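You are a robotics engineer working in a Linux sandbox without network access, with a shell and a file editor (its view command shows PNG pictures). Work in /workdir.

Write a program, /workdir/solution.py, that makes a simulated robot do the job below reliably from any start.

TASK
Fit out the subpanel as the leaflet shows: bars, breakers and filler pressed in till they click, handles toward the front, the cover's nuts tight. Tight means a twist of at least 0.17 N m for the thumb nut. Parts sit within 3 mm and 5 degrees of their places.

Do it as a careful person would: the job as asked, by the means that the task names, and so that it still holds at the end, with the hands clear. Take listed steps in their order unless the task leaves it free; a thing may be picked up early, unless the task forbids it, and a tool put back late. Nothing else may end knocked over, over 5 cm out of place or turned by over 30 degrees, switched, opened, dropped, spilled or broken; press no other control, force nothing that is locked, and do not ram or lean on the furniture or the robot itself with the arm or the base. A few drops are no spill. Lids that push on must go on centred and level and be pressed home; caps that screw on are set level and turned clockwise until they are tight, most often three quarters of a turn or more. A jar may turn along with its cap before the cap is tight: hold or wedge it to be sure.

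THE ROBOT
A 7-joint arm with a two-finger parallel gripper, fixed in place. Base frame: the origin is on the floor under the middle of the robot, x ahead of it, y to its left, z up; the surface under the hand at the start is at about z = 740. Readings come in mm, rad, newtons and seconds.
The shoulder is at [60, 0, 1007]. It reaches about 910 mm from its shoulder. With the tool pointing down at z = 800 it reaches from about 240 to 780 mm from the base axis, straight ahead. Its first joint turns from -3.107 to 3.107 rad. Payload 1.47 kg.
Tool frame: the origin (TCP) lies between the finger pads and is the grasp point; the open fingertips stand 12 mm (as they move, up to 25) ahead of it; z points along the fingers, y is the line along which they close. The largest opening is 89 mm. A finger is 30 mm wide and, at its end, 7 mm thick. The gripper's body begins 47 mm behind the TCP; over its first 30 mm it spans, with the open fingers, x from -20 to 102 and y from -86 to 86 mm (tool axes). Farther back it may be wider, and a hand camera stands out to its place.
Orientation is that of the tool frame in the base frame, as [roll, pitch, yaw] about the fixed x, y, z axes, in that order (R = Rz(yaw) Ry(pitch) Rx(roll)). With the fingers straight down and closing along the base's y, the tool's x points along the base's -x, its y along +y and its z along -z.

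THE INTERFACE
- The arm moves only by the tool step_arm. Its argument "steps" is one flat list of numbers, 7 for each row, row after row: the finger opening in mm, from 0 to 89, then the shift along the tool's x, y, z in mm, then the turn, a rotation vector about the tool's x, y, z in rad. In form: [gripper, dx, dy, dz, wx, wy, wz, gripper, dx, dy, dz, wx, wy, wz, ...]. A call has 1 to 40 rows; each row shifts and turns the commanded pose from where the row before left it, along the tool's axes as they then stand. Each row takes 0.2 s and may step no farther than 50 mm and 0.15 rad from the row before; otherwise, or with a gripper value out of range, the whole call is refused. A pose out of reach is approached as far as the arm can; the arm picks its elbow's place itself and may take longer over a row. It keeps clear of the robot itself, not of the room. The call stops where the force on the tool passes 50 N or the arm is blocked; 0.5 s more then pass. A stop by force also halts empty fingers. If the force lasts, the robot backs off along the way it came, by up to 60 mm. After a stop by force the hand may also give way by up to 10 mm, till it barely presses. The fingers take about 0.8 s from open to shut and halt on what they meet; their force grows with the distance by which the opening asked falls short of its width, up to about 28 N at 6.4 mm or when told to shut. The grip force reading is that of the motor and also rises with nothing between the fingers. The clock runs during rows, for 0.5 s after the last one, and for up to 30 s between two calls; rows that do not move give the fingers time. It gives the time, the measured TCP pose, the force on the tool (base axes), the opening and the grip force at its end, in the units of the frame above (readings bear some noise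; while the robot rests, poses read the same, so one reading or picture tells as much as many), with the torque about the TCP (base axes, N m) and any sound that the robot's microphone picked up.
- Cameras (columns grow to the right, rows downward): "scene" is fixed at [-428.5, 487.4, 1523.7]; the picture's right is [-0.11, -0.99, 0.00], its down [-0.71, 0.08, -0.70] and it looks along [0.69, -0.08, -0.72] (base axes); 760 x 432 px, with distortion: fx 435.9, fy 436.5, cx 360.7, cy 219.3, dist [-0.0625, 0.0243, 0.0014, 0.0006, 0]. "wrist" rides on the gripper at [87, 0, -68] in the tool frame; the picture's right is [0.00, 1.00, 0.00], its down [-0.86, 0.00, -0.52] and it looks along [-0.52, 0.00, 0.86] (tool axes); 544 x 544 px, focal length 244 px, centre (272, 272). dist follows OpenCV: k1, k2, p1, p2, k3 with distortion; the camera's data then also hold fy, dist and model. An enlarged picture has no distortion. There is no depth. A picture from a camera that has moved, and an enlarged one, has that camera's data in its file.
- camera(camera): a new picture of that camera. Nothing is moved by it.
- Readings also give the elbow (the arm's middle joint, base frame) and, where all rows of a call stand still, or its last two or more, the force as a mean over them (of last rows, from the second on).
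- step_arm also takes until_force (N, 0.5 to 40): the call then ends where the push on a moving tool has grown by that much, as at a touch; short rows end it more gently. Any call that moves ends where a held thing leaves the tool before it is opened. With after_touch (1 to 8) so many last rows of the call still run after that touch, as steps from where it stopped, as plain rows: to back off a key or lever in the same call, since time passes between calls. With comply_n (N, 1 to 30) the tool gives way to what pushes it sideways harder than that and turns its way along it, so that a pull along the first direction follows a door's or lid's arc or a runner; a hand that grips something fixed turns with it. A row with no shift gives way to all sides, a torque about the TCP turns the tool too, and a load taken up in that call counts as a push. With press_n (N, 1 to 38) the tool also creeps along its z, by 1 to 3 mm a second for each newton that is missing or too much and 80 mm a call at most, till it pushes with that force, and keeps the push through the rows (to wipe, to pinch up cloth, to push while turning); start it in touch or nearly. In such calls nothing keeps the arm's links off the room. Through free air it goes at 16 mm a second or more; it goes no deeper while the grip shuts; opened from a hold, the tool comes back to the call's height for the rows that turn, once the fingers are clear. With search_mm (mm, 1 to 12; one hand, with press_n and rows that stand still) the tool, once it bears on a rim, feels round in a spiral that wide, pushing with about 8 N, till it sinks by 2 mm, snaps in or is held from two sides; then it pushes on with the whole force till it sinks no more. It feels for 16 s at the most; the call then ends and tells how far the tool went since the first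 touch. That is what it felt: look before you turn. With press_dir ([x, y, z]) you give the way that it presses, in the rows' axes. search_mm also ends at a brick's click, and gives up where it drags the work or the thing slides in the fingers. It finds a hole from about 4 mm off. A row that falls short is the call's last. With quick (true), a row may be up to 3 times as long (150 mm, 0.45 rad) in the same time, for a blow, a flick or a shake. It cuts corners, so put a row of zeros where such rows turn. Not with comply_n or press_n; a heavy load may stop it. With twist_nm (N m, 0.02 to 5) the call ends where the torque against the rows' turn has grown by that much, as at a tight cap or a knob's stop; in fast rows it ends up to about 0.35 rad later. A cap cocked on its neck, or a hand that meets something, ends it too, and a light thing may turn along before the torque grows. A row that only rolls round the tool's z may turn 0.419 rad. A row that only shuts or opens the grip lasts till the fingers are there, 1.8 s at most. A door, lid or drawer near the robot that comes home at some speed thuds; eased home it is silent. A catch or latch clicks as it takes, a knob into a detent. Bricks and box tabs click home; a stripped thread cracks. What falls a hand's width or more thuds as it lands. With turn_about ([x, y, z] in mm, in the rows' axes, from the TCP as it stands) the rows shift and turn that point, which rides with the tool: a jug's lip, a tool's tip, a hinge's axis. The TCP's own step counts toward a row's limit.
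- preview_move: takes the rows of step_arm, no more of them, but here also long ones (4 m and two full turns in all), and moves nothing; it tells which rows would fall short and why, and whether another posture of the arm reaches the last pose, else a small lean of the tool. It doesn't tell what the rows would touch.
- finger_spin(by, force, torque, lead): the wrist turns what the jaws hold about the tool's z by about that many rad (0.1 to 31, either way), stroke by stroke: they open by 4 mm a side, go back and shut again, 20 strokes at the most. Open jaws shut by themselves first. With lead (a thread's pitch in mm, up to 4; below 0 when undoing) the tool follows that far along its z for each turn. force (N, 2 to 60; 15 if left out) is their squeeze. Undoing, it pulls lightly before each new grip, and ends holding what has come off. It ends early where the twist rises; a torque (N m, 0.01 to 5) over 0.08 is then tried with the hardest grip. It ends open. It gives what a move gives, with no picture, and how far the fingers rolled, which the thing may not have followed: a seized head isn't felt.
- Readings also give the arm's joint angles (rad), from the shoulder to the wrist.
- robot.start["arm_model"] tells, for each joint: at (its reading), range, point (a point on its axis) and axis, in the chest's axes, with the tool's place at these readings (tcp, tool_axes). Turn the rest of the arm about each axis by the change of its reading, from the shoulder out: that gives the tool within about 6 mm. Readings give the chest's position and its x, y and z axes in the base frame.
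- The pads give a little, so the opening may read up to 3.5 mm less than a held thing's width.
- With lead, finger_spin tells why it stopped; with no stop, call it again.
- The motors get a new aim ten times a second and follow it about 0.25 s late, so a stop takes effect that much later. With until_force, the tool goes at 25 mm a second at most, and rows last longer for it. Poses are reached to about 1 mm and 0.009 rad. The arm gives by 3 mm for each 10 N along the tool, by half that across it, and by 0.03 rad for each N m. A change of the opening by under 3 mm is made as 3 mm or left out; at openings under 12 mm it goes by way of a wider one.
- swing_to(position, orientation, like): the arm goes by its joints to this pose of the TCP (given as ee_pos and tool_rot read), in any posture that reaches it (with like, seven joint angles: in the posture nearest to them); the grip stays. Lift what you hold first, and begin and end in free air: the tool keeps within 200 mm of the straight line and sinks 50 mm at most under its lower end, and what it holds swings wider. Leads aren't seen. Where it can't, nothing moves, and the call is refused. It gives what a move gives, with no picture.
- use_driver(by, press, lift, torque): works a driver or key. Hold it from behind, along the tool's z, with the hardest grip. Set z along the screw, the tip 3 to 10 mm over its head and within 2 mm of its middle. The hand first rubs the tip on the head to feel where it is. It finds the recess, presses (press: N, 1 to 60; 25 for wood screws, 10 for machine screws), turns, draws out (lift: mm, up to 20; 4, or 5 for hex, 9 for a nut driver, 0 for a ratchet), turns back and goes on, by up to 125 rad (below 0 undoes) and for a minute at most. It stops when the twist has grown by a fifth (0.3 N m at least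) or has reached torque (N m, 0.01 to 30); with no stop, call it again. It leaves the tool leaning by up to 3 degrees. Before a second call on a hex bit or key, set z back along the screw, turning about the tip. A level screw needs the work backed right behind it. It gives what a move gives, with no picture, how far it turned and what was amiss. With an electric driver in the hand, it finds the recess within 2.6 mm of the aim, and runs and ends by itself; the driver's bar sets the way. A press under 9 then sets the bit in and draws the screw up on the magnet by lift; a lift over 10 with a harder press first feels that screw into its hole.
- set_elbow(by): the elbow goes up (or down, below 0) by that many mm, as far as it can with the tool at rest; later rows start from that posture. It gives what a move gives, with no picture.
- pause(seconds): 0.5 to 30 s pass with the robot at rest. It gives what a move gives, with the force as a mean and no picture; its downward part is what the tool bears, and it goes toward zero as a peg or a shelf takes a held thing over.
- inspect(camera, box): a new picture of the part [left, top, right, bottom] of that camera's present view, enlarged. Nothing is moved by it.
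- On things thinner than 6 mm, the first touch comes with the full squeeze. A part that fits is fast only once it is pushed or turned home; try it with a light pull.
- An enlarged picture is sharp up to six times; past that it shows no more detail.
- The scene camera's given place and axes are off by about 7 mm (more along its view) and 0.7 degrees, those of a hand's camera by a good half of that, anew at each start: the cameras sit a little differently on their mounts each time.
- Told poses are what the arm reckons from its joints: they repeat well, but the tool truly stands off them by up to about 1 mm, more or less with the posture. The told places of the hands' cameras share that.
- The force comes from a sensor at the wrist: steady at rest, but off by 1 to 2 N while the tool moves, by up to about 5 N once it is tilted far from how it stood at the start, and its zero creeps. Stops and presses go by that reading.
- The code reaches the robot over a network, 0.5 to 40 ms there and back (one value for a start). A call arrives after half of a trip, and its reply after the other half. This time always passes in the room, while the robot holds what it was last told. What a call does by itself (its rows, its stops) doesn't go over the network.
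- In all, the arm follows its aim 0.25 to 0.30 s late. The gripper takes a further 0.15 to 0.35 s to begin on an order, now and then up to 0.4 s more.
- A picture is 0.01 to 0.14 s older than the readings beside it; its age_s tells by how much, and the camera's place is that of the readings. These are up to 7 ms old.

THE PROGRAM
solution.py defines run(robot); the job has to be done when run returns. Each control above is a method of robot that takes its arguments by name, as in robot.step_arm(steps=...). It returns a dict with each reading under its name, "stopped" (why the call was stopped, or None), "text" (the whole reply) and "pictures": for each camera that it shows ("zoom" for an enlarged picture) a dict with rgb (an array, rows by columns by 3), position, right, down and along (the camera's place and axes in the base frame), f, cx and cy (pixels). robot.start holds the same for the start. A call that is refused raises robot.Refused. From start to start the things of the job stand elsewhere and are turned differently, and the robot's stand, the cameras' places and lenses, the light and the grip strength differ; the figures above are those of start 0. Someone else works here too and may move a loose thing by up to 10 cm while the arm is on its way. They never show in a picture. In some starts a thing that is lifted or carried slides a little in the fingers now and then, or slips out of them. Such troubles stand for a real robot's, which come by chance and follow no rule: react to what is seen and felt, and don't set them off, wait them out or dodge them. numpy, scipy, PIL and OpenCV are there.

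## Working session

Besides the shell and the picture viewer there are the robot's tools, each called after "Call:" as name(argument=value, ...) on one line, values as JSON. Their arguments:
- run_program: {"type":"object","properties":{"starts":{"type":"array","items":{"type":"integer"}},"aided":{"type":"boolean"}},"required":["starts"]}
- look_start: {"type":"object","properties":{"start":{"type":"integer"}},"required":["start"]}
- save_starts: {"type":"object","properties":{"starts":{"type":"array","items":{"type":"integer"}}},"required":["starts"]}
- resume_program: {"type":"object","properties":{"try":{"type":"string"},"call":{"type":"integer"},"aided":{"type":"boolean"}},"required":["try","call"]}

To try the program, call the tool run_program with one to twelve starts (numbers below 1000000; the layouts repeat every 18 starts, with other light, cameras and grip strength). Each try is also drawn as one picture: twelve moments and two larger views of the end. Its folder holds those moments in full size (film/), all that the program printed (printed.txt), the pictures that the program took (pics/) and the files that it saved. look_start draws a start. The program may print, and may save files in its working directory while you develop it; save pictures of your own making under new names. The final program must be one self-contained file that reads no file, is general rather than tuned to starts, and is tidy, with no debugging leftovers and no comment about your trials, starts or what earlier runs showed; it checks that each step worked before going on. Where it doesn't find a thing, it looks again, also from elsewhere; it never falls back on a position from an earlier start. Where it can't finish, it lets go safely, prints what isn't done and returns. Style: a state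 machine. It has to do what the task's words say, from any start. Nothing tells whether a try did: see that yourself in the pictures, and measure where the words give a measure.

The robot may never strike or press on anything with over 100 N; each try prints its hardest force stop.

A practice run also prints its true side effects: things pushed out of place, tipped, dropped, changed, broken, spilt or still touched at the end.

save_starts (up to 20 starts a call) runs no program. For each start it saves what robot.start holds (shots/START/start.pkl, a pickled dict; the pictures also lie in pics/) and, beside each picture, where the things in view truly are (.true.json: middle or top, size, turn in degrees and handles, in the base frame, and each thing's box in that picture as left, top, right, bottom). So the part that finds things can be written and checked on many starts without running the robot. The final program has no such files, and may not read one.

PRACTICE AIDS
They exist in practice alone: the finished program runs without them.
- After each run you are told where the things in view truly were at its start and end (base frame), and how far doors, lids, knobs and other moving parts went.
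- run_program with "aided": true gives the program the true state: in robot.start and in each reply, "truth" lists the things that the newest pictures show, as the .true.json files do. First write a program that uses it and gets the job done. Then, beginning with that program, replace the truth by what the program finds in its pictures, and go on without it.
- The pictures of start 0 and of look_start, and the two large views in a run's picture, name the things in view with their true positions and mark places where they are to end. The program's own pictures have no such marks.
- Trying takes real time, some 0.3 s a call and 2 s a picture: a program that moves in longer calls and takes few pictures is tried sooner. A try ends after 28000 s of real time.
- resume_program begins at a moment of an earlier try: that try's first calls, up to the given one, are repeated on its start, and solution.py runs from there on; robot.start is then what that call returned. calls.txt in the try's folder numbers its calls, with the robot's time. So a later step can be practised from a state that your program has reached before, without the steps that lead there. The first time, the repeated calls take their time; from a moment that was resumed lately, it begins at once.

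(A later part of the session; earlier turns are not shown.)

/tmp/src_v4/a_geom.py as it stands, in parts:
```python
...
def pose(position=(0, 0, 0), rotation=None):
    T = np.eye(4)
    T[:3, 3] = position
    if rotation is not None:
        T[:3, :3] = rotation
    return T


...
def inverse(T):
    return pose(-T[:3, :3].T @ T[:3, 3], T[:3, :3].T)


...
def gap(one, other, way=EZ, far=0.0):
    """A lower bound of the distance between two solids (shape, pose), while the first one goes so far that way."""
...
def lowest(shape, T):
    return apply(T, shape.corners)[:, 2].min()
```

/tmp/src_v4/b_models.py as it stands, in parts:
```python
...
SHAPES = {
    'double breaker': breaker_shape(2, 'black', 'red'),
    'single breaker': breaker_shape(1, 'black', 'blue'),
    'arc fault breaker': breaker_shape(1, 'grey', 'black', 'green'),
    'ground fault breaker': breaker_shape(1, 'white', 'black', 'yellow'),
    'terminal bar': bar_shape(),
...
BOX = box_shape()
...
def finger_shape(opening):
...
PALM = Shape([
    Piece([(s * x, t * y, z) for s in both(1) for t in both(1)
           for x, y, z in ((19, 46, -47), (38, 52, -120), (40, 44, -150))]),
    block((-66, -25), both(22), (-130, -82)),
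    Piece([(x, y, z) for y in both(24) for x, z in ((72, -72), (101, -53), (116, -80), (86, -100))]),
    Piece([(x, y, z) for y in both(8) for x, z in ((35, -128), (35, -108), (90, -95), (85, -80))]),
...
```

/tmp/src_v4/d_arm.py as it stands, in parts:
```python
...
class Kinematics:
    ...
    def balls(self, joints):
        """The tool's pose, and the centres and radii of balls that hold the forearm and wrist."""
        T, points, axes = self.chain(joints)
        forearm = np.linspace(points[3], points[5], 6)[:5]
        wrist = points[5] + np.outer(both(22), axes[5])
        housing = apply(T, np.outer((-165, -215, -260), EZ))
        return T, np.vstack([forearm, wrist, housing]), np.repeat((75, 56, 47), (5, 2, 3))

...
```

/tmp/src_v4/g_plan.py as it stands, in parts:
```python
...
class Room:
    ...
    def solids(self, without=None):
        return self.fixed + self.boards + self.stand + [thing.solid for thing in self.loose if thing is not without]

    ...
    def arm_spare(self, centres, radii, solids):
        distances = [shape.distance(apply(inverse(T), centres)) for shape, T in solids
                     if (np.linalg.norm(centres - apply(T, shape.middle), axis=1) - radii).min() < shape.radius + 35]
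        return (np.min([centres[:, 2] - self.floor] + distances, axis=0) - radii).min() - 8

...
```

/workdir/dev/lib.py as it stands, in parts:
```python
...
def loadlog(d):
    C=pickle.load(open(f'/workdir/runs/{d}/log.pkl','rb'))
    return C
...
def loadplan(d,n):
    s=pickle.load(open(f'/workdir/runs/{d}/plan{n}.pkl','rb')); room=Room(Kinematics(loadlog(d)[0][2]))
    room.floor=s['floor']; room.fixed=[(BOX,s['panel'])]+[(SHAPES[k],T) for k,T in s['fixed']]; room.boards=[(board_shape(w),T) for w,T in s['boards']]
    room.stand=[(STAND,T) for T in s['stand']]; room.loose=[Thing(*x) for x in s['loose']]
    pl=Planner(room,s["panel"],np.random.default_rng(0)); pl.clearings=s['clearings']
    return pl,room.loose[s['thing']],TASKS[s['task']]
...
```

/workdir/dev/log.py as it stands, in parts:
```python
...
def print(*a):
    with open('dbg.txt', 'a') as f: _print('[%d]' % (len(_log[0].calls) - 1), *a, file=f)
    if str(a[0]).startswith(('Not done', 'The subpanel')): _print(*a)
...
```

```bash
cd /workdir; for s in 0 4 8 13 15 16 17; do echo "== $s"; grep -n -E "spin|Setback|bears|Done: .*nut" runs/022_start$s/dbg.txt | tail -22 | cut -c1-330; done
```

```text
== 0
49:[307]   bears [-0.12  0.7   1.65] [0.  0.4 0.1] 0
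69:[395]   bears [-0.25 -0.51  1.15] [-0.6  0.5 -2.4] 0
82:[442]   bears [-0.1   0.51  1.14] [-1.1  0.3 -0.3] 0
94:[492]   bears [-0.86  0.12  6.93] [-0.3  0.6 -0.2] 0
108:[547]   bears [-0.4  -0.84  0.98] [0.1 1.3 0.4] 0
121:[599]   bears [-0.23 -0.37  0.79] [0.  0.8 0.5] 0
134:[656]   bears [-0.09  0.09  9.72] [-0.6  1.  -0.1] 0
135:[666]   push bears 1.0762596065832213
147:[716]   bears [-0.4   0.64 -0.99] [-0.1  0.6 -2.7] 0
159:[767]   bears [ 0.54 -0.81  5.73] [0.3 1.2 0.1] 0
160:[768]   spin 3.1330223075748336 [0.2 1.1 0.2] 37.5 None [ 0.92  0.42  0.41  1.89 -0.21  0.87  0.13]
161:[774]   spin 1.3330237886044642 [0.4 1.  0.1] 37.5 None [ 0.86  0.45  0.49  1.88 -0.27  0.89  0.18]
162:[780]   spin 6.437222267145785 [-0.2  1.  -0.1] 24.3 it has come off its thread and is still held [ 0.8   0.44  0.55  1.88 -0.32  0.9  -0.13]
163:[783] Setback in screw: the left thumb nut did not come tight
169:[841]   spin 2.4355862897824636 [ 0.3  1.6 -0.4] 37.5 the twist at the wrist rose to the torque asked for [ 1.13  0.38  0.2   1.93 -0.17  0.81  0.72]
171:[857] Done: left thumb nut
180:[888]   bears [0.73 0.44 5.59] [-0.2  1.8  0.1] 0
181:[889]   spin 2.6917388531014694 [ 0.2  1.2 -0.3] 37.5 None [ 0.53  0.2   0.3   2.18 -0.09  0.77  0.11]
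182:[890]   spin 0.39072118387593946 [ 0.3  1.3 -0.5] 37.5 None [ 0.48  0.2   0.36  2.19 -0.13  0.76  0.16]
183:[896]   spin -0.20481923737361285 [ 0.2  1.  -1.3] 37.5 the twist at the wrist rose to the torque asked for [ 0.39  0.22  0.44  2.18 -0.13  0.77 -0.47]
185:[912] Done: right thumb nut
193:[945]   bears [0.06 0.03 0.06] [-0.3  1.   0. ] 0
== 4
41:[227] Setback in take: the fingers did not close on the thing as they should
57:[313]   bears [-0.66 -0.08  0.72] [-0.2  0.3 -1.4] 0
71:[371]   bears [-0.03 -0.36  6.46] [-0.4 -0.1 -0.3] 0
72:[372]   search [-0.39 -1.17  0.91] [-0.1  0.2  1.3] 0 stopped in row 2: it sank and bears again, or is held from two sides; the commanded pose is now the measured one
84:[419]   bears [-0.37  0.22  0.16] [0.2 0.3 0.1] 0
104:[507]   bears [-0.57  0.3   7.06] [ 0.   0.1 -0.2] 0
105:[508]   search [-0.65 -0.02  0.78] [0.4 0.8 0.8] 0 stopped in row 2: it sank and bears again, or is held from two sides; the commanded pose is now the measured one
118:[562]   bears [ 0.13 -0.06  0.41] [0.1 0.4 0.6] 0
138:[650]   bears [-0.29  0.01  7.74] [ 0.  -0.5  0.2] 0
139:[658]   push bears 0.8554549132087459
151:[704]   bears [ 0.44  0.4  -0.81] [ 0.4  0.  -2.1] 0
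163:[750]   bears [ 1.1  -0.45  5.13] [0.9 0.3 1.2] 0
164:[751]   spin 3.3274415678442892 [0.5 0.4 0.4] 37.4 None [ 1.42  0.7  -0.27  1.41  0.2   1.06  2.94]
165:[755]   spin 1.8285068794680228 [0.3 0.4 0.6] 37.4 None [ 1.34  0.7  -0.17  1.41  0.14  1.05  2.82]
166:[761]   spin 1.72947194013841 [0.4 0.3 0.4] 37.4 the twist at the wrist rose to the torque asked for [ 0.88  0.74  0.46  1.42 -0.35  1.06 -0.34]
168:[777] Done: left thumb nut
176:[805]   bears [-1.    0.35  5.68] [0.3 0.4 0.7] 0
177:[806]   spin 3.783605994872346 [0.6 0.2 0.3] 37.4 None [ 1.08  0.51 -0.31  1.74  0.2   0.93  3.04]
178:[812]   spin -0.020301585068750683 [0.7 0.  0.4] 37.1 None [ 1.04  0.51 -0.26  1.74  0.16  0.92  3.06]
179:[818]   spin 0.2798721755519864 [0.6 0.  0.3] 37.4 the twist at the wrist rose to the torque asked for [ 0.5   0.51  0.37  1.76 -0.23  0.9  -0.27]
181:[834] Done: right thumb nut
189:[864]   bears [-1.01  0.33  0.01] [ 0.2 -1.1  0.7] 0
== 8
72:[402]   bears [-0.37  0.27  0.11] [-0.3 -0.2 -0.3] 0
99:[523]   bears [0.3  0.19 0.38] [-0.3 -0.4  0.4] 0
112:[578]   bears [-0.28  0.07  5.95] [-0.1 -0.1 -0.8] 0
113:[579]   search [-1.12 -0.46  0.63] [-0.1  0.   0.2] 0 stopped in row 2: it sank and bears again, or is held from two sides; the commanded pose is now the measured one
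126:[629]   bears [-0.17  0.57  6.39] [-0.4 -0.8 -1. ] 0
127:[630]   search [ 0.39 -0.06  0.44] [-0.1 -0.5  1. ] 0 stopped in row 2: it sank and bears again, or is held from two sides; the commanded pose is now the measured one
140:[683]   bears [-0.3   0.38  7.15] [-1.4  0.7 -0.4] 0
141:[695]   push bears 0.42743486699191635
153:[739]   bears [0.18 0.06 5.6 ] [-0.5 -0.7 -1.9] 0
155:[740] Setback in lower: the cover does not go in
166:[782]   bears [-0.55 -0.2  -0.77] [-0.5 -0.9 -1.5] 0
178:[833]   bears [1.   0.43 5.57] [ 2.  -0.2  0.4] 0
179:[834]   spin 2.866297671799771 [ 0.  -0.6 -0.1] 37.7 None [ 1.33  0.47 -0.18  1.78  0.09  0.9   2.95]
180:[840]   spin 0.6706280667121973 [ 0.1 -0.7  0.1] 37.7 None [ 1.23  0.46 -0.07  1.8   0.03  0.87  2.82]
181:[846]   spin 1.3658456502852232 [ 0.  -0.4 -0.1] 37.7 the twist at the wrist rose to the torque asked for [ 0.84  0.49  0.38  1.78 -0.22  0.91  0.46]
183:[862] Done: left thumb nut
192:[891]   bears [0.92 0.98 5.67] [-0.4 -0.4  0.4] 0
193:[892]   spin 3.7755881571006285 [-0.2 -0.6 -0.1] 37.7 None [ 0.96  0.34 -0.24  1.98  0.09  0.83  2.91]
194:[898]   spin 1.373744483718042 [-0.1 -0.4 -0.1] 37.7 None [ 0.85  0.34 -0.13  1.98  0.04  0.82  2.77]
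195:[904]   spin -0.9284369906964685 [-0.1 -0.5 -0.2] 37.7 the twist at the wrist rose to the torque asked for [ 0.5   0.35  0.24  1.98 -0.1   0.81  0.46]
197:[920] Done: right thumb nut
205:[951]   bears [0.05 0.25 1.8 ] [-0.1 -0.1  0.5] 0
== 13
78:[363]   bears [-0.01 -0.02  6.28] [ 0.1 -0.1 -2.1] 0
79:[364]   search [ 0.07 -0.8   0.48] [ 0.1  0.  -1.4] 0 stopped in row 2: it sank and bears again, or is held from two sides; the commanded pose is now the measured one
101:[455]   bears [-0.21  0.14  0.23] [-1.  -0.4  0.1] 0
129:[577]   bears [-0.58  0.01  0.48] [-0.5 -0.3  0.3] 0
142:[630]   bears [ 0.38 -0.83  0.98] [ 0.1 -0.3  0.9] 0
155:[686]   bears [ 0.02 -0.42  0.22] [0.1 0.3 0.2] 0
175:[773]   bears [0.18 0.12 9.01] [ 2.1 -0.4 -1.4] 0
176:[784]   push bears 1.0442229717446025
188:[830]   bears [-0.25  0.54 -0.34] [-0.4  0.4 -2.2] 0
200:[879]   bears [ 0.36 -0.89  5.41] [0.2 0.  0.6] 0
201:[880]   spin 2.712008014555977 [0.1 0.6 0.4] 37.6 None [ 0.77  0.55  0.26  1.67 -0.16  0.96  0.3 ]
202:[886]   spin 0.7168215520401873 [0.  0.3 0.6] 37.6 None [ 0.74  0.55  0.3   1.69 -0.22  0.93  0.35]
203:[892]   spin 3.3108331840048777 [-0.2  0.5  0.3] 24.4 it has come off its thread and is still held [ 0.68  0.56  0.37  1.68 -0.24  0.96 -0.17]
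204:[895] Setback in screw: the left thumb nut did not come tight
210:[954]   spin -0.3268884399263925 [-0.4  0.4  0.3] 37.6 the twist at the wrist rose to the torque asked for [0.98 0.51 0.01 1.73 0.02 0.87 0.75]
212:[970] Done: left thumb nut
220:[1000]   bears [-0.05  0.55  5.63] [-0.2  0.9  1. ] 0
221:[1001]   spin 2.7306326875185505 [-0.2  0.2  0.7] 37.6 None [ 0.86  0.57 -0.37  1.65  0.25  0.97  2.76]
222:[1004]   spin 1.1280592944158343 [0.2 0.5 0.6] 37.6 None [ 0.91  0.58 -0.42  1.66  0.28  0.96  2.76]
223:[1006]   spin -0.6713306645455077 [-0.1  0.   0.6] 37.6 the twist at the wrist rose to the torque asked for [ 0.79  0.56 -0.27  1.66  0.17  0.95  2.12]
225:[1022] Done: right thumb nut
233:[1053]   bears [-0.28 -0.09  0.1 ] [-0.3 -0.2  1.6] 0
== 15
79:[380]   bears [-0.22 -0.13  0.32] [0.1 0.1 0.2] 0
89:[419] Setback in carry: the thing slipped out of the fingers
99:[488]   bears [-0.59  0.15  0.88] [-0.5  0.4  0.3] 0
113:[533]   bears [-0.04  0.19  0.11] [-0.1 -0.3 -0.2] 0
133:[622]   bears [-0.25  0.44  7.83] [-1.   0.7  0.4] 0
134:[631]   push bears 0.8541520793262407
147:[680]   bears [ 0.05 -0.02 -0.89] [-0.6  0.2 -2.4] 0
159:[731]   bears [-0.67 -0.55  5.14] [0.3 0.1 0.3] 0
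160:[732]   spin 2.236577342699661 [-0.2  0.1  0. ] 38.0 None [ 1.32  0.47 -0.17  1.79  0.11  0.89  2.93]
161:[734]   spin -0.7549427768441319 [-0.4  0.  -0.1] 38.0 None [ 1.23  0.48 -0.07  1.77  0.05  0.92  2.81]
162:[736]   spin 5.3422671971909494 [-0.4 -0.6 -0.1] 24.8 it has come off its thread and is still held [ 0.77  0.5   0.47  1.77 -0.3   0.93 -0.11]
163:[739] Setback in screw: the left thumb nut did not come tight
169:[798] Setback in lift: the thumb nut did not come up
175:[857] Setback in lift: the thumb nut did not come up
181:[911]   spin 3.711304823176988 [-0.1  0.1 -0.2] 86.7 the twist at the wrist rose to the torque asked for [ 1.01  0.49  0.2   1.74 -0.15  0.95  0.75]
183:[927] Done: left thumb nut
192:[956]   bears [0.22 0.91 5.64] [ 0.1  2.7 -0.2] 0
193:[957]   spin 3.6443177958559545 [0.2 0.1 0.2] 38.0 None [ 0.94  0.34 -0.23  1.98  0.12  0.83  2.9 ]
194:[963]   spin 0.34719927011190066 [ 0.1  0.2 -0.2] 38.0 None [ 0.84  0.35 -0.13  1.97  0.08  0.83  2.75]
195:[969]   spin -0.2558216435917302 [-0.1  0.1 -0.3] 37.5 the twist at the wrist rose to the torque asked for [ 0.4   0.37  0.36  1.97 -0.18  0.83 -0.27]
197:[985] Done: right thumb nut
206:[1010]   bears [ 0.15 -0.28  3.28] [ 0.9  0.8 -0.4] 0
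== 16
82:[440]   search [-0.37 -0.42  1.39] [ 0.6  0.8 -1.3] 0 stopped in row 2: it sank and bears again, or is held from two sides; the commanded pose is now the measured one
94:[490]   bears [0.26 0.47 0.55] [-0.2 -0.4 -0.3] 0
107:[543]   bears [-0.37  0.06  0.9 ] [-0.2 -0.1 -0.4] 0
120:[598]   bears [-0.05 -0.13  5.64] [-0.3  0.2 -1.7] 0
131:[637] Setback in carry: the thing slipped out of the fingers
152:[761] Setback in carry: the thing slipped out of the fingers
162:[827]   bears [-0.86  0.47  7.53] [-1.3  0.8 -0.6] 0
163:[834]   push bears 0.9143922169448615
175:[879]   bears [ 0.34  0.55 -0.73] [-1.3 -0.7 -1.9] 0
187:[922]   bears [-0.1  -1.04  5.57] [-0.3 -0.3  0.1] 0
188:[923]   spin 3.4713124571545677 [-0.8 -0.3 -0.4] 37.4 None [ 0.71  0.38  0.31  1.93 -0.14  0.84  0.21]
189:[925]   spin 1.5715257982498088 [-0.6  0.  -0.3] 37.1 None [ 0.67  0.4   0.37  1.92 -0.19  0.86  0.26]
190:[931]   spin 2.3885596908636444 [-1.6 -1.5 -0.3] 24.5 it has come off its thread and is still held [ 0.6   0.41  0.44  1.92 -0.26  0.88 -0.13]
191:[934] Setback in screw: the left thumb nut did not come tight
197:[992]   spin 1.3680033829060676 [-0.5  0.  -0.5] 57.7 the twist at the wrist rose to the torque asked for [ 0.95  0.37  0.05  1.94 -0.03  0.83  0.67]
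199:[1008] Done: left thumb nut
208:[1038]   bears [1.05 0.64 5.59] [ 0.7  2.7 -0.1] 0
209:[1039]   spin 3.089093065742645 [-0.6  0.1 -0.6] 37.4 None [ 0.86  0.41 -0.35  1.9   0.18  0.86  2.79]
210:[1045]   spin 2.49741870995058 [ 0.  -0.1 -0.4] 37.4 None [ 0.87  0.41 -0.36  1.89  0.18  0.88  2.8 ]
211:[1051]   spin 0.19141041766624767 [-0.1 -0.1 -0.1] 37.4 the twist at the wrist rose to the torque asked for [ 0.83  0.41 -0.31  1.91  0.16  0.85  2.11]
213:[1067] Done: right thumb nut
222:[1097]   bears [-1.03  0.01  0.27] [ 0.1 -0.6  0.4] 0
== 17
39:[215]   bears [-0.58  0.44  0.66] [0.1 0.2 0.4] 0
60:[296]   bears [ 0.77 -0.71  1.16] [ 1.  -0.3 -2.1] 0
74:[348]   bears [-0.57 -0.32  1.34] [0.6 0.  0.4] 0
86:[394]   bears [0.18 0.07 7.21] [-0.9 -0.9 -0.5] 0
87:[395]   search [-0.23 -0.46  0.81] [-0.6  0.3  0.8] 0 stopped in row 2: it sank and bears again, or is held from two sides; the commanded pose is now the measured one
100:[449]   bears [-0.26 -0.31  0.88] [-0.3  0.2  0.1] 0
114:[502]   bears [-0.01  0.17  1.08] [ 0.5 -0.3  0.2] 0
134:[591]   bears [ 0.53  0.52 13.35] [ 0.7 -1.4 -0.9] 0
135:[592]   search [ 1.01 -0.56  7.75] [-0.4  0.3  1.2] 0 stopped in row 2: it sank and bears again, or is held from two sides; the commanded pose is now the measured one
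136:[604]   push bears 1.137767837499723
148:[653]   bears [-0.    0.03 -1.08] [ 0.1 -0.3 -2.8] 0
160:[705]   bears [ 0.02 -1.    5.41] [ 1.  -0.1  0.5] 0
161:[706]   spin 3.5090845098574164 [ 0.4 -0.4  0. ] 38.0 None [ 1.41  0.72 -0.27  1.39  0.21  1.08  2.94]
162:[712]   spin 2.9090286555364173 [ 0.7 -0.1 -0.1] 38.0 None [ 1.34  0.69 -0.17  1.42  0.13  1.04  2.81]
163:[714]   spin 2.7075724862916104 [ 0.5 -0.5  0.4] 37.6 the twist at the wrist rose to the torque asked for [ 0.89  0.73  0.44  1.43 -0.33  1.05 -0.22]
165:[730] Done: left thumb nut
173:[757]   bears [-0.57  0.93  5.69] [1.5 2.9 0.5] 0
174:[758]   spin 3.6889742630851288 [0.5 0.1 0.5] 37.6 None [ 1.08  0.51 -0.31  1.74  0.2   0.93  3.05]
175:[764]   spin -0.20995310886246443 [ 0.4 -0.4  0.5] 37.6 None [ 1.08  0.52 -0.31  1.74  0.2   0.92  3.06]
176:[770]   spin -1.1105518367867262 [ 0.4 -0.5 -0.1] 37.6 the twist at the wrist rose to the torque asked for [ 0.53  0.51  0.34  1.75 -0.22  0.91 -0.21]
178:[786] Done: right thumb nut
186:[818]   bears [ 0.49 -0.1  -0.03] [ 0.7 -0.5  0.9] 0
```

```bash
cd /workdir; cat dev/calls.py; cat > /tmp/txt.py <<'E'
import sys; sys.path.insert(0,'/workdir/dev')
from lib import *
C=loadlog(sys.argv[1])
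for i in map(int,sys.argv[2:]):
    n,kw,rep=C[i]; print(i,n,{k:v for k,v in kw.items() if k!='steps'} if isinstance(kw,dict) else kw); print(rep if isinstance(rep,str) else rep['text']); print()
E
python /tmp/txt.py 022_start0 768 774 780 841; python /tmp/txt.py 022_start15 732 734 736 911
```

```text
exec(open('/workdir/dev/lib.py').read())
C=loadlog(sys.argv[1]); a,b=int(sys.argv[2]),int(sys.argv[3])
for i in range(a,min(b+1,len(C))):
    n,kw,r=C[i]
    k={x:(np.round(y,2).tolist() if x!='steps' else (len(y)//7,y[0],np.round(np.reshape(y,(-1,7))[:,1:].sum(0),2).tolist())) for x,y in kw.items() if x not in('camera','orientation','press_dir')}
    if n in('pause',): continue
    print(i,n,k,'->',r if isinstance(r,str) else [r.get(x) for x in ('ee_pos','wrist_force','finger_gap')+(('joint angles',) if len(sys.argv)>4 else ())]+[(r['stopped'] or '')[:90]]+[l[:160] for l in r['text'].split('\n') if l.split(':')[0] not in ('time_s','ee_pos','tool_rot','wrist_force','moment','finger_gap','finger_force','joint angles','elbow','chest position','chest axes',"joints allow a turn about the tool's z of") and not l.startswith(('stopped','mean')) and 'ee_pos' in r])
768 finger_spin {'by': 15.707963267948966, 'force': 20, 'torque': 0.3, 'lead': 1.0}
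time_s: 1125.6
ee_pos: [209.5, 525.8, 846.6]
tool_rot: [-3.14, -0.002, 1.305]
wrist_force: [0.2, 1.1, 0.2]
mean force: [0.19, 1.09, 0.21]
moment: [-0.19, 0.04, -0.01]
finger_gap: 37.5
finger_force: 0.0
joint angles: [0.916, 0.422, 0.415, 1.887, -0.215, 0.873, 0.133]
elbow: [143.0, 143.1, 1255.0]
chest position: [0.2, 0.0, 1006.9]
chest axes: [[1.0, 0.0, 0.0], [0.0, 1.0, 0.0], [0.0, 0.0, 1.0]]
fingers rolled: 15.708
strokes: 7

774 finger_spin {'by': 15.707963267948966, 'force': 20, 'torque': 0.3, 'lead': 1.0}
time_s: 1192.9
ee_pos: [209.7, 526.1, 844.8]
tool_rot: [3.135, 0.004, 1.296]
wrist_force: [0.4, 1.0, 0.1]
mean force: [0.44, 0.99, 0.1]
moment: [-0.18, 0.1, -0.01]
finger_gap: 37.5
finger_force: 0.0
joint angles: [0.857, 0.445, 0.489, 1.878, -0.272, 0.887, 0.183]
elbow: [151.1, 142.7, 1252.2]
chest position: [0.2, 0.0, 1006.9]
chest axes: [[1.0, 0.0, 0.0], [0.0, 1.0, 0.0], [0.0, 0.0, 1.0]]
fingers rolled: 15.708
strokes: 7

780 finger_spin {'by': 15.707963267948966, 'force': 20, 'torque': 0.3, 'lead': 1.0}
time_s: 1229.9
ee_pos: [209.1, 524.8, 849.9]
tool_rot: [3.124, 0.007, 1.646]
wrist_force: [-0.2, 1.0, -0.1]
moment: [-0.19, 0.09, -0.02]
finger_gap: 24.3
finger_force: 27.7
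joint angles: [0.803, 0.443, 0.553, 1.881, -0.318, 0.902, -0.133]
elbow: [154.9, 139.1, 1252.1]
chest position: [0.2, 0.0, 1006.9]
chest axes: [[1.0, 0.0, 0.0], [0.0, 1.0, 0.0], [0.0, 0.0, 1.0]]
heard: pop
fingers rolled: 2.793
strokes: 3
stopped: it has come off its thread and is still held

841 finger_spin {'by': 15.707963267948966, 'force': 20, 'torque': 0.3, 'lead': 1.0}
time_s: 1326.0
ee_pos: [208.7, 525.7, 845.1]
tool_rot: [3.121, -0.056, 0.71]
wrist_force: [0.3, 1.6, -0.4]
mean force: [0.3, 1.67, -0.45]
moment: [-0.28, 0.06, -0.01]
finger_gap: 37.5
finger_force: 0.0
joint angles: [1.129, 0.38, 0.197, 1.929, -0.169, 0.813, 0.716]
elbow: [117.9, 146.0, 1260.1]
chest position: [0.2, 0.0, 1006.9]
chest axes: [[1.0, 0.0, 0.0], [0.0, 1.0, 0.0], [0.0, 0.0, 1.0]]
fingers rolled: 3.63
strokes: 4
stopped: the twist at the wrist rose to the torque asked for

732 finger_spin {'by': 15.707963267948966, 'force': 20, 'torque': 0.3, 'lead': 1.0}
time_s: 1050.4
ee_pos: [280.5, 525.1, 845.7]
tool_rot: [3.133, 0.005, -1.833]
wrist_force: [-0.2, 0.1, 0.0]
mean force: [-0.2, 0.13, -0.01]
moment: [0.0, -0.05, 0.01]
finger_gap: 38.0
finger_force: 0.1
joint angles: [1.321, 0.466, -0.173, 1.787, 0.11, 0.894, 2.932]
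elbow: [112.9, 169.9, 1245.9]
chest position: [-0.1, -0.1, 1007.0]
chest axes: [[1.0, 0.0, 0.0], [0.0, 1.0, 0.0], [0.0, 0.0, 1.0]]
fingers rolled: 15.708
strokes: 6

734 finger_spin {'by': 15.707963267948966, 'force': 20, 'torque': 0.3, 'lead': 1.0}
time_s: 1112.8
ee_pos: [280.9, 525.2, 842.7]
tool_rot: [3.131, -0.012, -1.667]
wrist_force: [-0.4, 0.0, -0.1]
mean force: [-0.27, -0.1, -0.08]
moment: [0.01, -0.08, 0.02]
finger_gap: 38.0
finger_force: 0.0
joint angles: [1.229, 0.478, -0.066, 1.766, 0.047, 0.915, 2.806]
elbow: [123.9, 169.8, 1243.1]
chest position: [-0.1, -0.1, 1007.0]
chest axes: [[1.0, 0.0, 0.0], [0.0, 1.0, 0.0], [0.0, 0.0, 1.0]]
fingers rolled: 15.533
strokes: 6

736 finger_spin {'by': 15.707963267948966, 'force': 20, 'torque': 0.3, 'lead': 1.0}
time_s: 1148.3
ee_pos: [280.0, 525.1, 848.8]
tool_rot: [3.121, 0.004, 1.49]
wrist_force: [-0.4, -0.6, -0.1]
moment: [-0.01, 0.0, 0.02]
finger_gap: 24.8
finger_force: 27.9
joint angles: [0.771, 0.504, 0.473, 1.775, -0.305, 0.93, -0.112]
elbow: [174.0, 144.0, 1241.0]
chest position: [-0.1, -0.1, 1007.0]
chest axes: [[1.0, 0.0, 0.0], [0.0, 1.0, 0.0], [0.0, 0.0, 1.0]]
heard: pop
fingers rolled: 0.0
strokes: 1
stopped: it has come off its thread and is still held

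911 finger_spin {'by': 15.707963267948966, 'force': 20, 'torque': 0.3, 'lead': 1.0}
time_s: 1444.5
ee_pos: [281.4, 526.4, 846.1]
tool_rot: [3.105, 0.003, 0.529]
wrist_force: [-0.1, 0.1, -0.2]
mean force: [-0.04, 0.29, -0.28]
moment: [-0.02, -0.05, 0.02]
finger_gap: 86.7
finger_force: 0.1
joint angles: [1.012, 0.492, 0.199, 1.742, -0.148, 0.948, 0.749]
elbow: [149.0, 161.0, 1241.0]
chest position: [-0.1, -0.1, 1007.0]
chest axes: [[1.0, 0.0, 0.0], [0.0, 1.0, 0.0], [0.0, 0.0, 1.0]]
fingers rolled: 6.423
strokes: 5
stopped: the twist at the wrist rose to the torque asked for
```

```bash
cd /workdir; python dev/calls.py 022_start13 878 897 | cut -c1-260; python - <<'E'
import sys; sys.path.insert(0,'/workdir/dev')
from lib import *
C=loadlog('022_start13')
for i,(n,kw,rep) in enumerate(C):
    if not isinstance(rep,str) and rep.get('stopped') and 'force' in str(rep['stopped']) : print(i,n,rep['stopped'][:150],rep['wrist_force'])
E
cat runs/022_start13/*.txt | grep -i -E "hardest|50" | head
```

```text
878 step_arm {'steps': (1, 0.0, [0.55, 0.82, -0.29, 0.0, 0.0, 0.0])} -> [[386.0, 490.7, 860.2], [0.2, 0.5, 0.2], 24.4, '', 'stops so far: 1, the hardest at 50 N']
879 step_arm {'steps': (11, 0.0, [0.16, -0.84, 21.71, -0.0, -0.0, 0.0]), 'until_force': 4.0} -> [[386.3, 490.8, 847.9], [0.2, 0.0, 0.6], 24.4, 'stopped in row 8: the force on the tool changed by as much as was asked; the commanded pos', 'stops so far: 1, the h
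880 finger_spin {'by': 15.71, 'force': 20, 'torque': 0.3, 'lead': 1.0} -> [[387.0, 490.8, 845.2], [0.1, 0.6, 0.4], 37.6, '', 'stops so far: 1, the hardest at 50 N', 'fingers rolled: 15.708', 'strokes: 7']
881 step_arm {'steps': (1, 0.0, [-0.47, -1.49, 0.18, -0.0, 0.01, -0.0])} -> [[386.1, 490.5, 845.3], [0.1, -2.3, 1.4], 24.0, '', 'stops so far: 1, the hardest at 50 N']
882 step_arm {'steps': (1, 0.0, [0.38, -1.08, 0.27, 0.0, 0.0, 0.0])} -> [[386.1, 490.6, 845.3], [1.6, -3.0, 1.2], 24.0, '', 'stops so far: 1, the hardest at 50 N']
883 step_arm {'steps': (1, 0.0, [0.31, -1.0, 0.27, 0.0, 0.0, 0.0])} -> [[386.1, 490.6, 845.3], [0.5, -5.9, 3.4], 24.0, '', 'stops so far: 1, the hardest at 50 N']
884 step_arm {'steps': (1, 0.0, [0.3, -1.0, 0.27, 0.0, 0.0, 0.0])} -> [[386.1, 490.6, 845.3], [0.0, -8.3, 4.3], 24.0, '', 'stops so far: 1, the hardest at 50 N']
885 step_arm {'steps': (1, 0.0, [0.31, -1.0, 0.27, 0.0, 0.0, 0.0])} -> [[386.1, 490.7, 845.3], [-0.2, -9.8, 4.4], 24.0, '', 'stops so far: 1, the hardest at 50 N']
886 finger_spin {'by': 15.71, 'force': 20, 'torque': 0.3, 'lead': 1.0} -> [[386.8, 491.6, 843.2], [0.0, 0.3, 0.6], 37.6, '', 'stops so far: 1, the hardest at 50 N', 'fingers rolled: 15.708', 'strokes: 7']
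887 step_arm {'steps': (1, 0.0, [-0.9, -0.79, 0.56, 0.02, -0.01, -0.0])} -> [[386.2, 490.6, 842.5], [1.6, -1.6, 0.6], 24.0, '', 'stops so far: 1, the hardest at 50 N']
888 step_arm {'steps': (1, 0.0, [0.23, -1.07, -0.12, 0.0, 0.0, 0.0])} -> [[386.2, 490.6, 842.5], [1.7, -3.0, 1.2], 24.0, '', 'stops so far: 1, the hardest at 50 N']
889 step_arm {'steps': (1, 0.0, [0.23, -1.07, -0.12, 0.0, 0.0, 0.0])} -> [[386.2, 490.7, 842.5], [1.6, -5.1, 1.8], 24.0, '', 'stops so far: 1, the hardest at 50 N']
890 step_arm {'steps': (1, 0.0, [0.16, -1.0, -0.12, 0.0, 0.0, 0.0])} -> [[386.2, 490.7, 842.5], [2.7, -5.6, 2.2], 24.0, '', 'stops so far: 1, the hardest at 50 N']
891 step_arm {'steps': (1, 0.0, [0.16, -1.0, -0.12, 0.0, 0.0, 0.0])} -> [[386.2, 490.7, 842.4], [2.4, -7.6, 2.8], 24.0, '', 'stops so far: 1, the hardest at 50 N']
892 finger_spin {'by': 15.71, 'force': 20, 'torque': 0.3, 'lead': 1.0} -> [[386.3, 490.5, 845.8], [-0.2, 0.5, 0.3], 24.4, 'it has come off its thread and is still held', 'heard: pop', 'stops so far: 1, the hardest at 50 N', 'fingers rolled: 6.562', 'strokes: 5
893 step_arm {'steps': (1, 36.0, [0.0, 0.0, 0.0, 0.0, 0.0, 0.0])} -> [[386.4, 490.6, 845.9], [-0.4, 0.4, 0.4], 36.4, '', 'stops so far: 1, the hardest at 50 N']
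894 step_arm {'steps': (3, 36.0, [-0.07, 0.0, -15.0, 0.0, 0.0, 0.0])} -> [[386.3, 490.3, 861.0], [-0.5, 0.5, 0.3], 36.4, '', 'stops so far: 1, the hardest at 50 N']
895 step_arm {'steps': (3, 36.0, [-0.42, 0.0, -85.0, 0.0, 0.0, 0.0])} -> [[385.7, 490.9, 946.1], [-0.3, 0.8, 0.3], 36.4, '', 'stops so far: 1, the hardest at 50 N']
896 step_arm {'steps': (2, 36.0, [0.0, 0.0, 0.0, 0.0, 0.0, 0.0])} -> [[386.0, 490.9, 945.9], [0.1, 0.1, 0.2], 36.4, '', 'stops so far: 1, the hardest at 50 N']
897 step_arm {'steps': (1, 89.0, [0.0, 0.0, 0.0, 0.0, 0.0, 0.0])} -> [[385.9, 491.0, 945.9], [-0.2, 0.0, 0.0], 88.3, '', 'stops so far: 1, the hardest at 50 N']
89 step_arm stopped in row 5: the force on the tool passed its limit at 50 N (the readings are from after the stop); the commanded pose is now the measured one [-1.6, 0.2, 2.9]
99 step_arm stopped in row 11: the force on the tool changed by as much as was asked; the commanded pose now lies on the row's line, as far along as the tool got [-0.2, -0.2, 0.6]
136 step_arm stopped in row 11: the force on the tool changed by as much as was asked; the commanded pose now lies on the row's line, as far along as the tool got [-0.2, -0.4, 0.6]
180 step_arm stopped in row 11: the force on the tool changed by as much as was asked; the commanded pose now lies on the row's line, as far along as the tool got [0.4, -0.4, 0.4]
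208 step_arm stopped in row 10: the force on the tool changed by as much as was asked; the commanded pose now lies on the row's line, as far along as the tool got [0.3, 0.2, 0.3]
240 step_arm stopped in row 10: the force on the tool changed by as much as was asked; the commanded pose now lies on the row's line, as far along as the tool got [0.6, -0.3, 0.6]
276 step_arm stopped in row 11: the force on the tool changed by as much as was asked; the commanded pose now lies on the row's line, as far along as the tool got [0.1, -0.4, 0.8]
323 step_arm stopped in row 11: the force on the tool changed by as much as was asked; the commanded pose now lies on the row's line, as far along as the tool got [1.2, 0.5, -1.7]
363 step_arm stopped in row 9: the force on the tool changed by as much as was asked; the commanded pose now lies on the row's line, as far along as the tool got [0.1, -0.1, -2.1]
411 step_arm stopped in row 11: the force on the tool changed by as much as was asked; the commanded pose now lies on the row's line, as far along as the tool got [-0.3, 0.1, 0.2]
455 step_arm stopped in row 11: the force on the tool changed by as much as was asked; the commanded pose now lies on the row's line, as far along as the tool got [-1.0, -0.4, 0.1]
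501 step_arm stopped in row 12: the force on the tool changed by as much as was asked; the commanded pose now lies on the row's line, as far along as the tool got [0.2, 0.0, 0.8]
533 step_arm stopped in row 11: the force on the tool changed by as much as was asked; the commanded pose now lies on the row's line, as far along as the tool got [1.9, 0.2, 1.6]
577 step_arm stopped in row 11: the force on the tool changed by as much as was asked; the commanded pose now lies on the row's line, as far along as the tool got [-0.5, -0.3, 0.3]
630 step_arm stopped in row 12: the force on the tool changed by as much as was asked; the commanded pose now lies on the row's line, as far along as the tool got [0.1, -0.3, 0.9]
686 step_arm stopped in row 12: the force on the tool changed by as much as was asked; the commanded pose now lies on the row's line, as far along as the tool got [0.1, 0.3, 0.2]
730 step_arm stopped in row 11: the force on the tool changed by as much as was asked; the commanded pose now lies on the row's line, as far along as the tool got [0.7, 0.6, 0.3]
773 step_arm stopped in row 7: the force on the tool changed by as much as was asked; the commanded pose now lies on the row's line, as far along as the tool got [2.1, -0.4, -1.4]
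784 step_arm stopped in row 10: the force on the tool changed by as much as was asked; the commanded pose now lies on the row's line, as far along as the tool got [0.1, 0.6, 1.0]
830 step_arm stopped in row 12: the force on the tool changed by as much as was asked; the commanded pose now lies on the row's line, as far along as the tool got [-0.4, 0.4, -2.2]
879 step_arm stopped in row 8: the force on the tool changed by as much as was asked; the commanded pose now lies on the row's line, as far along as the tool got [0.2, 0.0, 0.6]
1000 step_arm stopped in row 8: the force on the tool changed by as much as was asked; the commanded pose now lies on the row's line, as far along as the tool got [-0.2, 0.9, 1.0]
1053 step_arm stopped in row 11: the force on the tool changed by as much as was asked; the commanded pose now lies on the row's line, as far along as the tool got [-0.3, -0.2, 1.6]
50 63.6 s pause
150 198.7 s swing_to
183 250.2 s step_arm
250 352.4 s pause
318 450.5 s step_arm
350 493.9 s step_arm
356 500.4 s step_arm
357 501.1 s step_arm
358 501.9 s step_arm
359 502.7 s step_arm
```

```bash
cd /workdir; python dev/calls.py 022_start13 76 100 j| cut -c1-330; sed -n 1,30p runs/022_start13/dbg.txt | cut -c1-250
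```

```text
76 camera {} -> [None, None, None, None, '']
77 swing_to {'position': [339.09, 210.12, 847.68], 'like': [0.2, -0.2, -0.01, 2.92, 1.76, 0.95, -2.67]} -> [[339.4, 210.5, 847.6], [2.1, 0.5, 1.2], 88.8, [0.236, -0.199, -0.047, 2.922, 1.758, 0.944, -2.674], '']
79 camera {} -> [None, None, None, None, '']
80 swing_to {'position': [365.28, 312.12, 868.55], 'like': [0.8, 0.03, 0.0, 2.31, 0.0, 0.8, -1.89]} -> [[365.6, 311.8, 868.7], [0.3, 0.1, 0.1], 88.8, [0.476, 0.03, 0.321, 2.314, -0.017, 0.799, -1.874], '']
82 inspect {'box': [202, 175, 338, 311]} -> [None, None, None, None, '']
83 step_arm {'steps': (1, 24.0, [0.0, 0.0, 0.0, 0.0, 0.0, 0.0])} -> [[365.6, 311.9, 868.7], [0.3, 0.2, 0.3], 24.4, [0.476, 0.03, 0.321, 2.313, -0.017, 0.799, -1.874], '']
84 step_arm {'steps': (1, 24.0, [1.05, -0.19, 0.15, 0.0, 0.0, -0.0])} -> [[364.8, 311.6, 868.7], [0.2, 0.1, 0.2], 24.4, [0.476, 0.026, 0.321, 2.316, -0.016, 0.799, -1.874], '']
85 step_arm {'steps': (12, 24.0, [0.6, 0.41, 88.16, 0.0, 0.0, -0.0]), 'until_force': 6} -> [[363.4, 311.8, 780.9], [0.2, -0.1, 0.3], 24.4, [0.49, 0.236, 0.3, 2.374, -0.127, 0.548, -1.792], '']
86 step_arm {'steps': (1, 24.0, [-0.88, 0.87, 0.35, -0.0, -0.0, -0.0])} -> [[365.0, 313.5, 780.9], [0.0, -0.1, 0.3], 24.4, [0.49, 0.241, 0.298, 2.365, -0.131, 0.55, -1.792], '']
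87 step_arm {'steps': (1, 24.0, [-0.2, -1.36, 0.36, 0.0, 0.0, 0.0])} -> [[364.2, 311.9, 779.7], [0.2, 0.0, 0.2], 24.4, [0.49, 0.239, 0.298, 2.372, -0.131, 0.546, -1.792], '']
88 step_arm {'steps': (1, 24.0, [-0.21, 0.43, -0.84, 0.0, 0.0, 0.0])} -> [[364.3, 312.1, 780.9], [-0.1, 0.1, 0.0], 24.4, [0.489, 0.236, 0.3, 2.372, -0.129, 0.548, -1.794], '']
89 step_arm {'steps': (5, 24.0, [-0.22, 0.2, 12.36, 0.0, -0.0, 0.0]), 'until_force': 6} -> [[365.2, 312.2, 770.7], [-1.6, 0.2, 2.9], 24.4, [0.492, 0.264, 0.291, 2.377, -0.147, 0.51, -1.784], 'stopped in row 5: the force on the tool passed its limit at 50 N (the readings are from af', 'stops so far: 1, the hardest at 50 N']
90 step_arm {'steps': (1, 0.0, [0.0, 0.0, 0.0, 0.0, 0.0, 0.0])} -> [[365.1, 311.7, 770.4], [0.3, -0.1, 0.4], 10.0, [0.49, 0.264, 0.291, 2.379, -0.147, 0.508, -1.784], '', 'stops so far: 1, the hardest at 50 N']
92 inspect {'box': [159, 215, 379, 435]} -> [None, None, None, None, '']
93 step_arm {'steps': (4, 0.0, [0.04, 0.19, -22.0, 0.0, 0.0, 0.0]), 'until_force': 15} -> [[364.5, 311.9, 792.8], [0.2, 0.0, -0.4], 10.0, [0.476, 0.201, 0.314, 2.377, -0.106, 0.569, -1.812], '', 'stops so far: 1, the hardest at 50 N']
94 step_arm {'steps': (1, 0.0, [0.03, 0.15, -17.48, 0.0, 0.0, 0.0])} -> [[365.0, 311.9, 810.4], [0.0, -0.3, -0.3], 10.0, [0.468, 0.157, 0.325, 2.367, -0.079, 0.621, -1.833], '', 'stops so far: 1, the hardest at 50 N']
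95 swing_to {'position': [509.61, 170.2, 810.24], 'like': [0.36, 0.27, 0.0, 2.19, 0.0, 0.68, -2.0]} -> [[508.7, 171.3, 810.3], [0.5, -0.2, -0.2], 10.0, [0.335, 0.271, 0.03, 2.194, -0.009, 0.675, -1.99], '', 'stops so far: 1, the hardest at 50 N']
97 inspect {'box': [157, 216, 377, 436]} -> [None, None, None, None, '']
98 step_arm {'steps': (4, 0.0, [-1.83, -0.52, 27.75, 0.0, 0.0, 0.0]), 'until_force': 5} -> [[511.2, 168.1, 782.4], [0.2, 0.0, 0.1], 10.0, [0.326, 0.337, 0.03, 2.199, -0.01, 0.606, -1.995], '', 'stops so far: 1, the hardest at 50 N']
99 step_arm {'steps': (14, 0.0, [2.57, 0.35, 20.16, 0.0, 0.0, 0.0]), 'until_force': 2.5} -> [[509.6, 170.2, 770.2], [-0.2, -0.2, 0.6], 10.0, [0.33, 0.363, 0.031, 2.203, -0.016, 0.574, -1.986], 'stopped in row 11: the force on the tool changed by as much as was asked; the commanded po', 'stops so far: 1, the hardest at 50 N']
100 step_arm {'steps': (1, 24.0, [0.0, 0.0, 0.0, 0.0, 0.0, 0.0])} -> [[509.7, 170.2, 770.3], [0.1, 0.1, 0.2], 24.0, [0.33, 0.363, 0.031, 2.203, -0.016, 0.574, -1.986], '', 'stops so far: 1, the hardest at 50 N']
[31] calibrated [480.49 411.06 739.7  -44.92] [ 1.06 -2.85  2.04] 0.5460261779516642 9
[72] survey 9 2 12 of 12 []
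[79] study terminal bar [0. 0. 1.] [0.18 0.51 0.15] 0.73 [0.99, 0.5]
[79] plan terminal bar (array([ 190., -150.,    0.]), array([0., 0., 1.])) from [ -11.73 -151.41    9.07] lean [0, 0] 10 24 False
[82]   hover [-0.7   0.07 -0.01] 0.9 129 [ 0.48  0.03  0.32  2.31 -0.02  0.8  -1.87]
[90]   take [0.68 0.2  1.86] [ 8.59 -2.    0.96] 10.0 [ 0.3 -0.1  0.4] [ 0.49  0.26  0.29  2.38 -0.15  0.51 -1.78]
[93]   carry 40 2 [-0.4  0.1 -0.  -0.2 -0.   0.1 -0.1]
[97]   held [0.26 0.35 0.6 ] [ -1.07   1.08 -10.59] 0.82 0.83 65 10.0 [ 0.34  0.27  0.03  2.19 -0.01  0.68 -1.99]
[99]   set down -0.041055074482414966 [-0.2 -0.2  0.6] [ 0.33  0.36  0.03  2.2  -0.02  0.57 -1.99]
[110] study terminal bar [0. 0. 1.] [ 0.82 -0.63 -0.17] 0.73 [0.99, 0.5]
[110] plan terminal bar final from [ 191.02 -149.87    8.73] lean [0, 0] 10 28 False
[113]   hover [0.38 0.08 0.01] 0.92 129 [ 0.37  0.15 -0.01  2.14  0.01  0.85  1.13]
[121]   take [-0.16  0.39 -0.1 ] [-0.59 -1.   -0.51] 10.0 [-0.1 -0.5  0.2] [ 0.37  0.36 -0.01  2.2   0.    0.58  1.14]
[124]   inland [19.99 21.79 -0.  ]
[125]   carry 84 2 [ 0.5  0.1  0.  -0.1  0.   0.  -2.7]
[129]   held [ 0.83 -0.24 -0.94] [ -1.6    1.77 -15.97] 0.76 0.8 69 10.0 [ 0.84  0.33  0.04  1.96 -0.02  0.86 -1.46]
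[135]   line [ 0.21  0.05 17.05] [ 8.59 -1.01 -2.65]
[136]   bears [ 0.22 -0.38  1.15] [-0.2 -0.4  0.6] 0
[137]   press 22 0 [ 0.54 -0.58 33.4 ] [-6.8 -9.2 21. ] 10.0
[138]   press 29 1 [ 0.62 -0.09 32.3 ] [-10.9 -13.2  29.4] 10.0
[139]   eased [ 0.62  0.05 32.3 ] [-2.6 -1.6  0.4]
[155]   check [0.43 0.14 0.51] 0.73 613
[155] Done: left terminal bar
[162] study terminal bar [0. 1. 0.] [ 0.12  0.14 -0.13] 0.71 [0.97, 0.03]
[162] plan terminal bar (array([ 190., -141.,    5.]), array([0., 1., 0.])) from [  99.99 -180.64    4.59] lean [0, 0] 18 32 False
[165]   hover [-0.38  0.44 -0.03] 0.83 158 [ 0.42 -0.01  0.11  2.37  0.    0.78 -1.24]
[170]   take [ 0.61 -0.1   0.23] [-1.59  0.    5.65] 18.0 [0.1 0.  0.2] [ 0.52  0.23  0.01  2.43 -0.01  0.49 -1.25]
[173]   inland [64.47  0.1  -0.  ]
[174]   carry 84 2 [-0.1  0.  -0.  -0.  -0.  -0.   2.5]
[178]   held [0.17 0.04 0.34] [-0.03 -0.05  1.75] 0.75 0.8 111 18.0 [ 0.39  0.19 -0.03  2.16  0.01  0.79  1.14]
```

```bash
cd /workdir; python /tmp/txt.py 022_start13 88 89 | grep -v -E "chest|elbow"; ls runs/022_start13/*.pkl | head -30; cat > /tmp/a.py <<'E'
import sys; sys.path.insert(0,'/workdir/dev')
from lib import *
pl,th,task=loadplan('022_start13',79)
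C=loadlog('022_start13'); r=C[89][2]
T=pose(r['ee_pos'],Rotation.from_euler('xyz',r['tool_rot']).as_matrix())
print(inverse(pl.panel)@T)
for s in pl.room.solids():
    g1=gap((finger_shape(24),T),s); g2=gap((PALM,T),s)
    if min(g1,g2)<30: print([k for k,v in SHAPES.items() if v is s[0]], s[0] is BOX, g1,g2)
print(lowest(finger_shape(24),T)-pl.room.floor)
print(pl.room.arm_spare(*pl.room.kinematics.balls(np.array(r['joint angles']))[1:],pl.room.solids()))
E
python /tmp/a.py
```

```text
88 step_arm {}
time_s: 112.2
ee_pos: [364.3, 312.1, 780.9]
tool_rot: [3.141, -0.002, 2.686]
wrist_force: [-0.1, 0.1, 0.0]
moment: [0.0, -0.02, 0.01]
finger_gap: 24.4
finger_force: 0.1
joint angles: [0.489, 0.236, 0.3, 2.372, -0.129, 0.548, -1.794]
joints allow a turn about the tool's z of: [5.585, -1.92]

89 step_arm {'until_force': 6}
time_s: 113.9
ee_pos: [365.2, 312.2, 770.7]
tool_rot: [3.135, -0.002, 2.686]
wrist_force: [-1.6, 0.2, 2.9]
moment: [0.05, -0.07, 0.12]
finger_gap: 24.4
finger_force: 0.0
joint angles: [0.492, 0.264, 0.291, 2.377, -0.147, 0.51, -1.784]
joints allow a turn about the tool's z of: [5.585, -1.92]
stops so far: 1, the hardest at 50 N
stopped in row 5: the force on the tool passed its limit at 50 N (the readings are from after the stop); the commanded pose is now the measured one

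runs/022_start13/held1041.pkl
runs/022_start13/held123.pkl
runs/022_start13/held172.pkl
runs/022_start13/held200.pkl
runs/022_start13/held230.pkl
runs/022_start13/held263.pkl
runs/022_start13/held316.pkl
runs/022_start13/held349.pkl
runs/022_start13/held404.pkl
runs/022_start13/held436.pkl
runs/022_start13/held494.pkl
runs/022_start13/held522.pkl
runs/022_start13/held559.pkl
runs/022_start13/held616.pkl
runs/022_start13/held668.pkl
runs/022_start13/held723.pkl
runs/022_start13/held755.pkl
runs/022_start13/held822.pkl
runs/022_start13/held866.pkl
runs/022_start13/held92.pkl
runs/022_start13/held953.pkl
runs/022_start13/held987.pkl
runs/022_start13/log.pkl
runs/022_start13/plan1029.pkl
runs/022_start13/plan110.pkl
runs/022_start13/plan162.pkl
runs/022_start13/plan191.pkl
runs/022_start13/plan219.pkl
runs/022_start13/plan251.pkl
runs/022_start13/plan302.pkl
[[  -0.947   -0.322   -0.004  -11.838]
 [  -0.322    0.947    0.006 -151.406]
 [   0.002    0.007   -1.      31.003]
 [   0.       0.       0.       1.   ]]
[] True 3.027413982307735 9.122504583730915
[] False 27.725711922052483 68.68771186912159
['terminal bar'] False 49.9547700658776 27.057752337696044
['terminal bar'] False 6.782365459619314 59.96191442166344
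5.430085933488044
84.46099343843565
```

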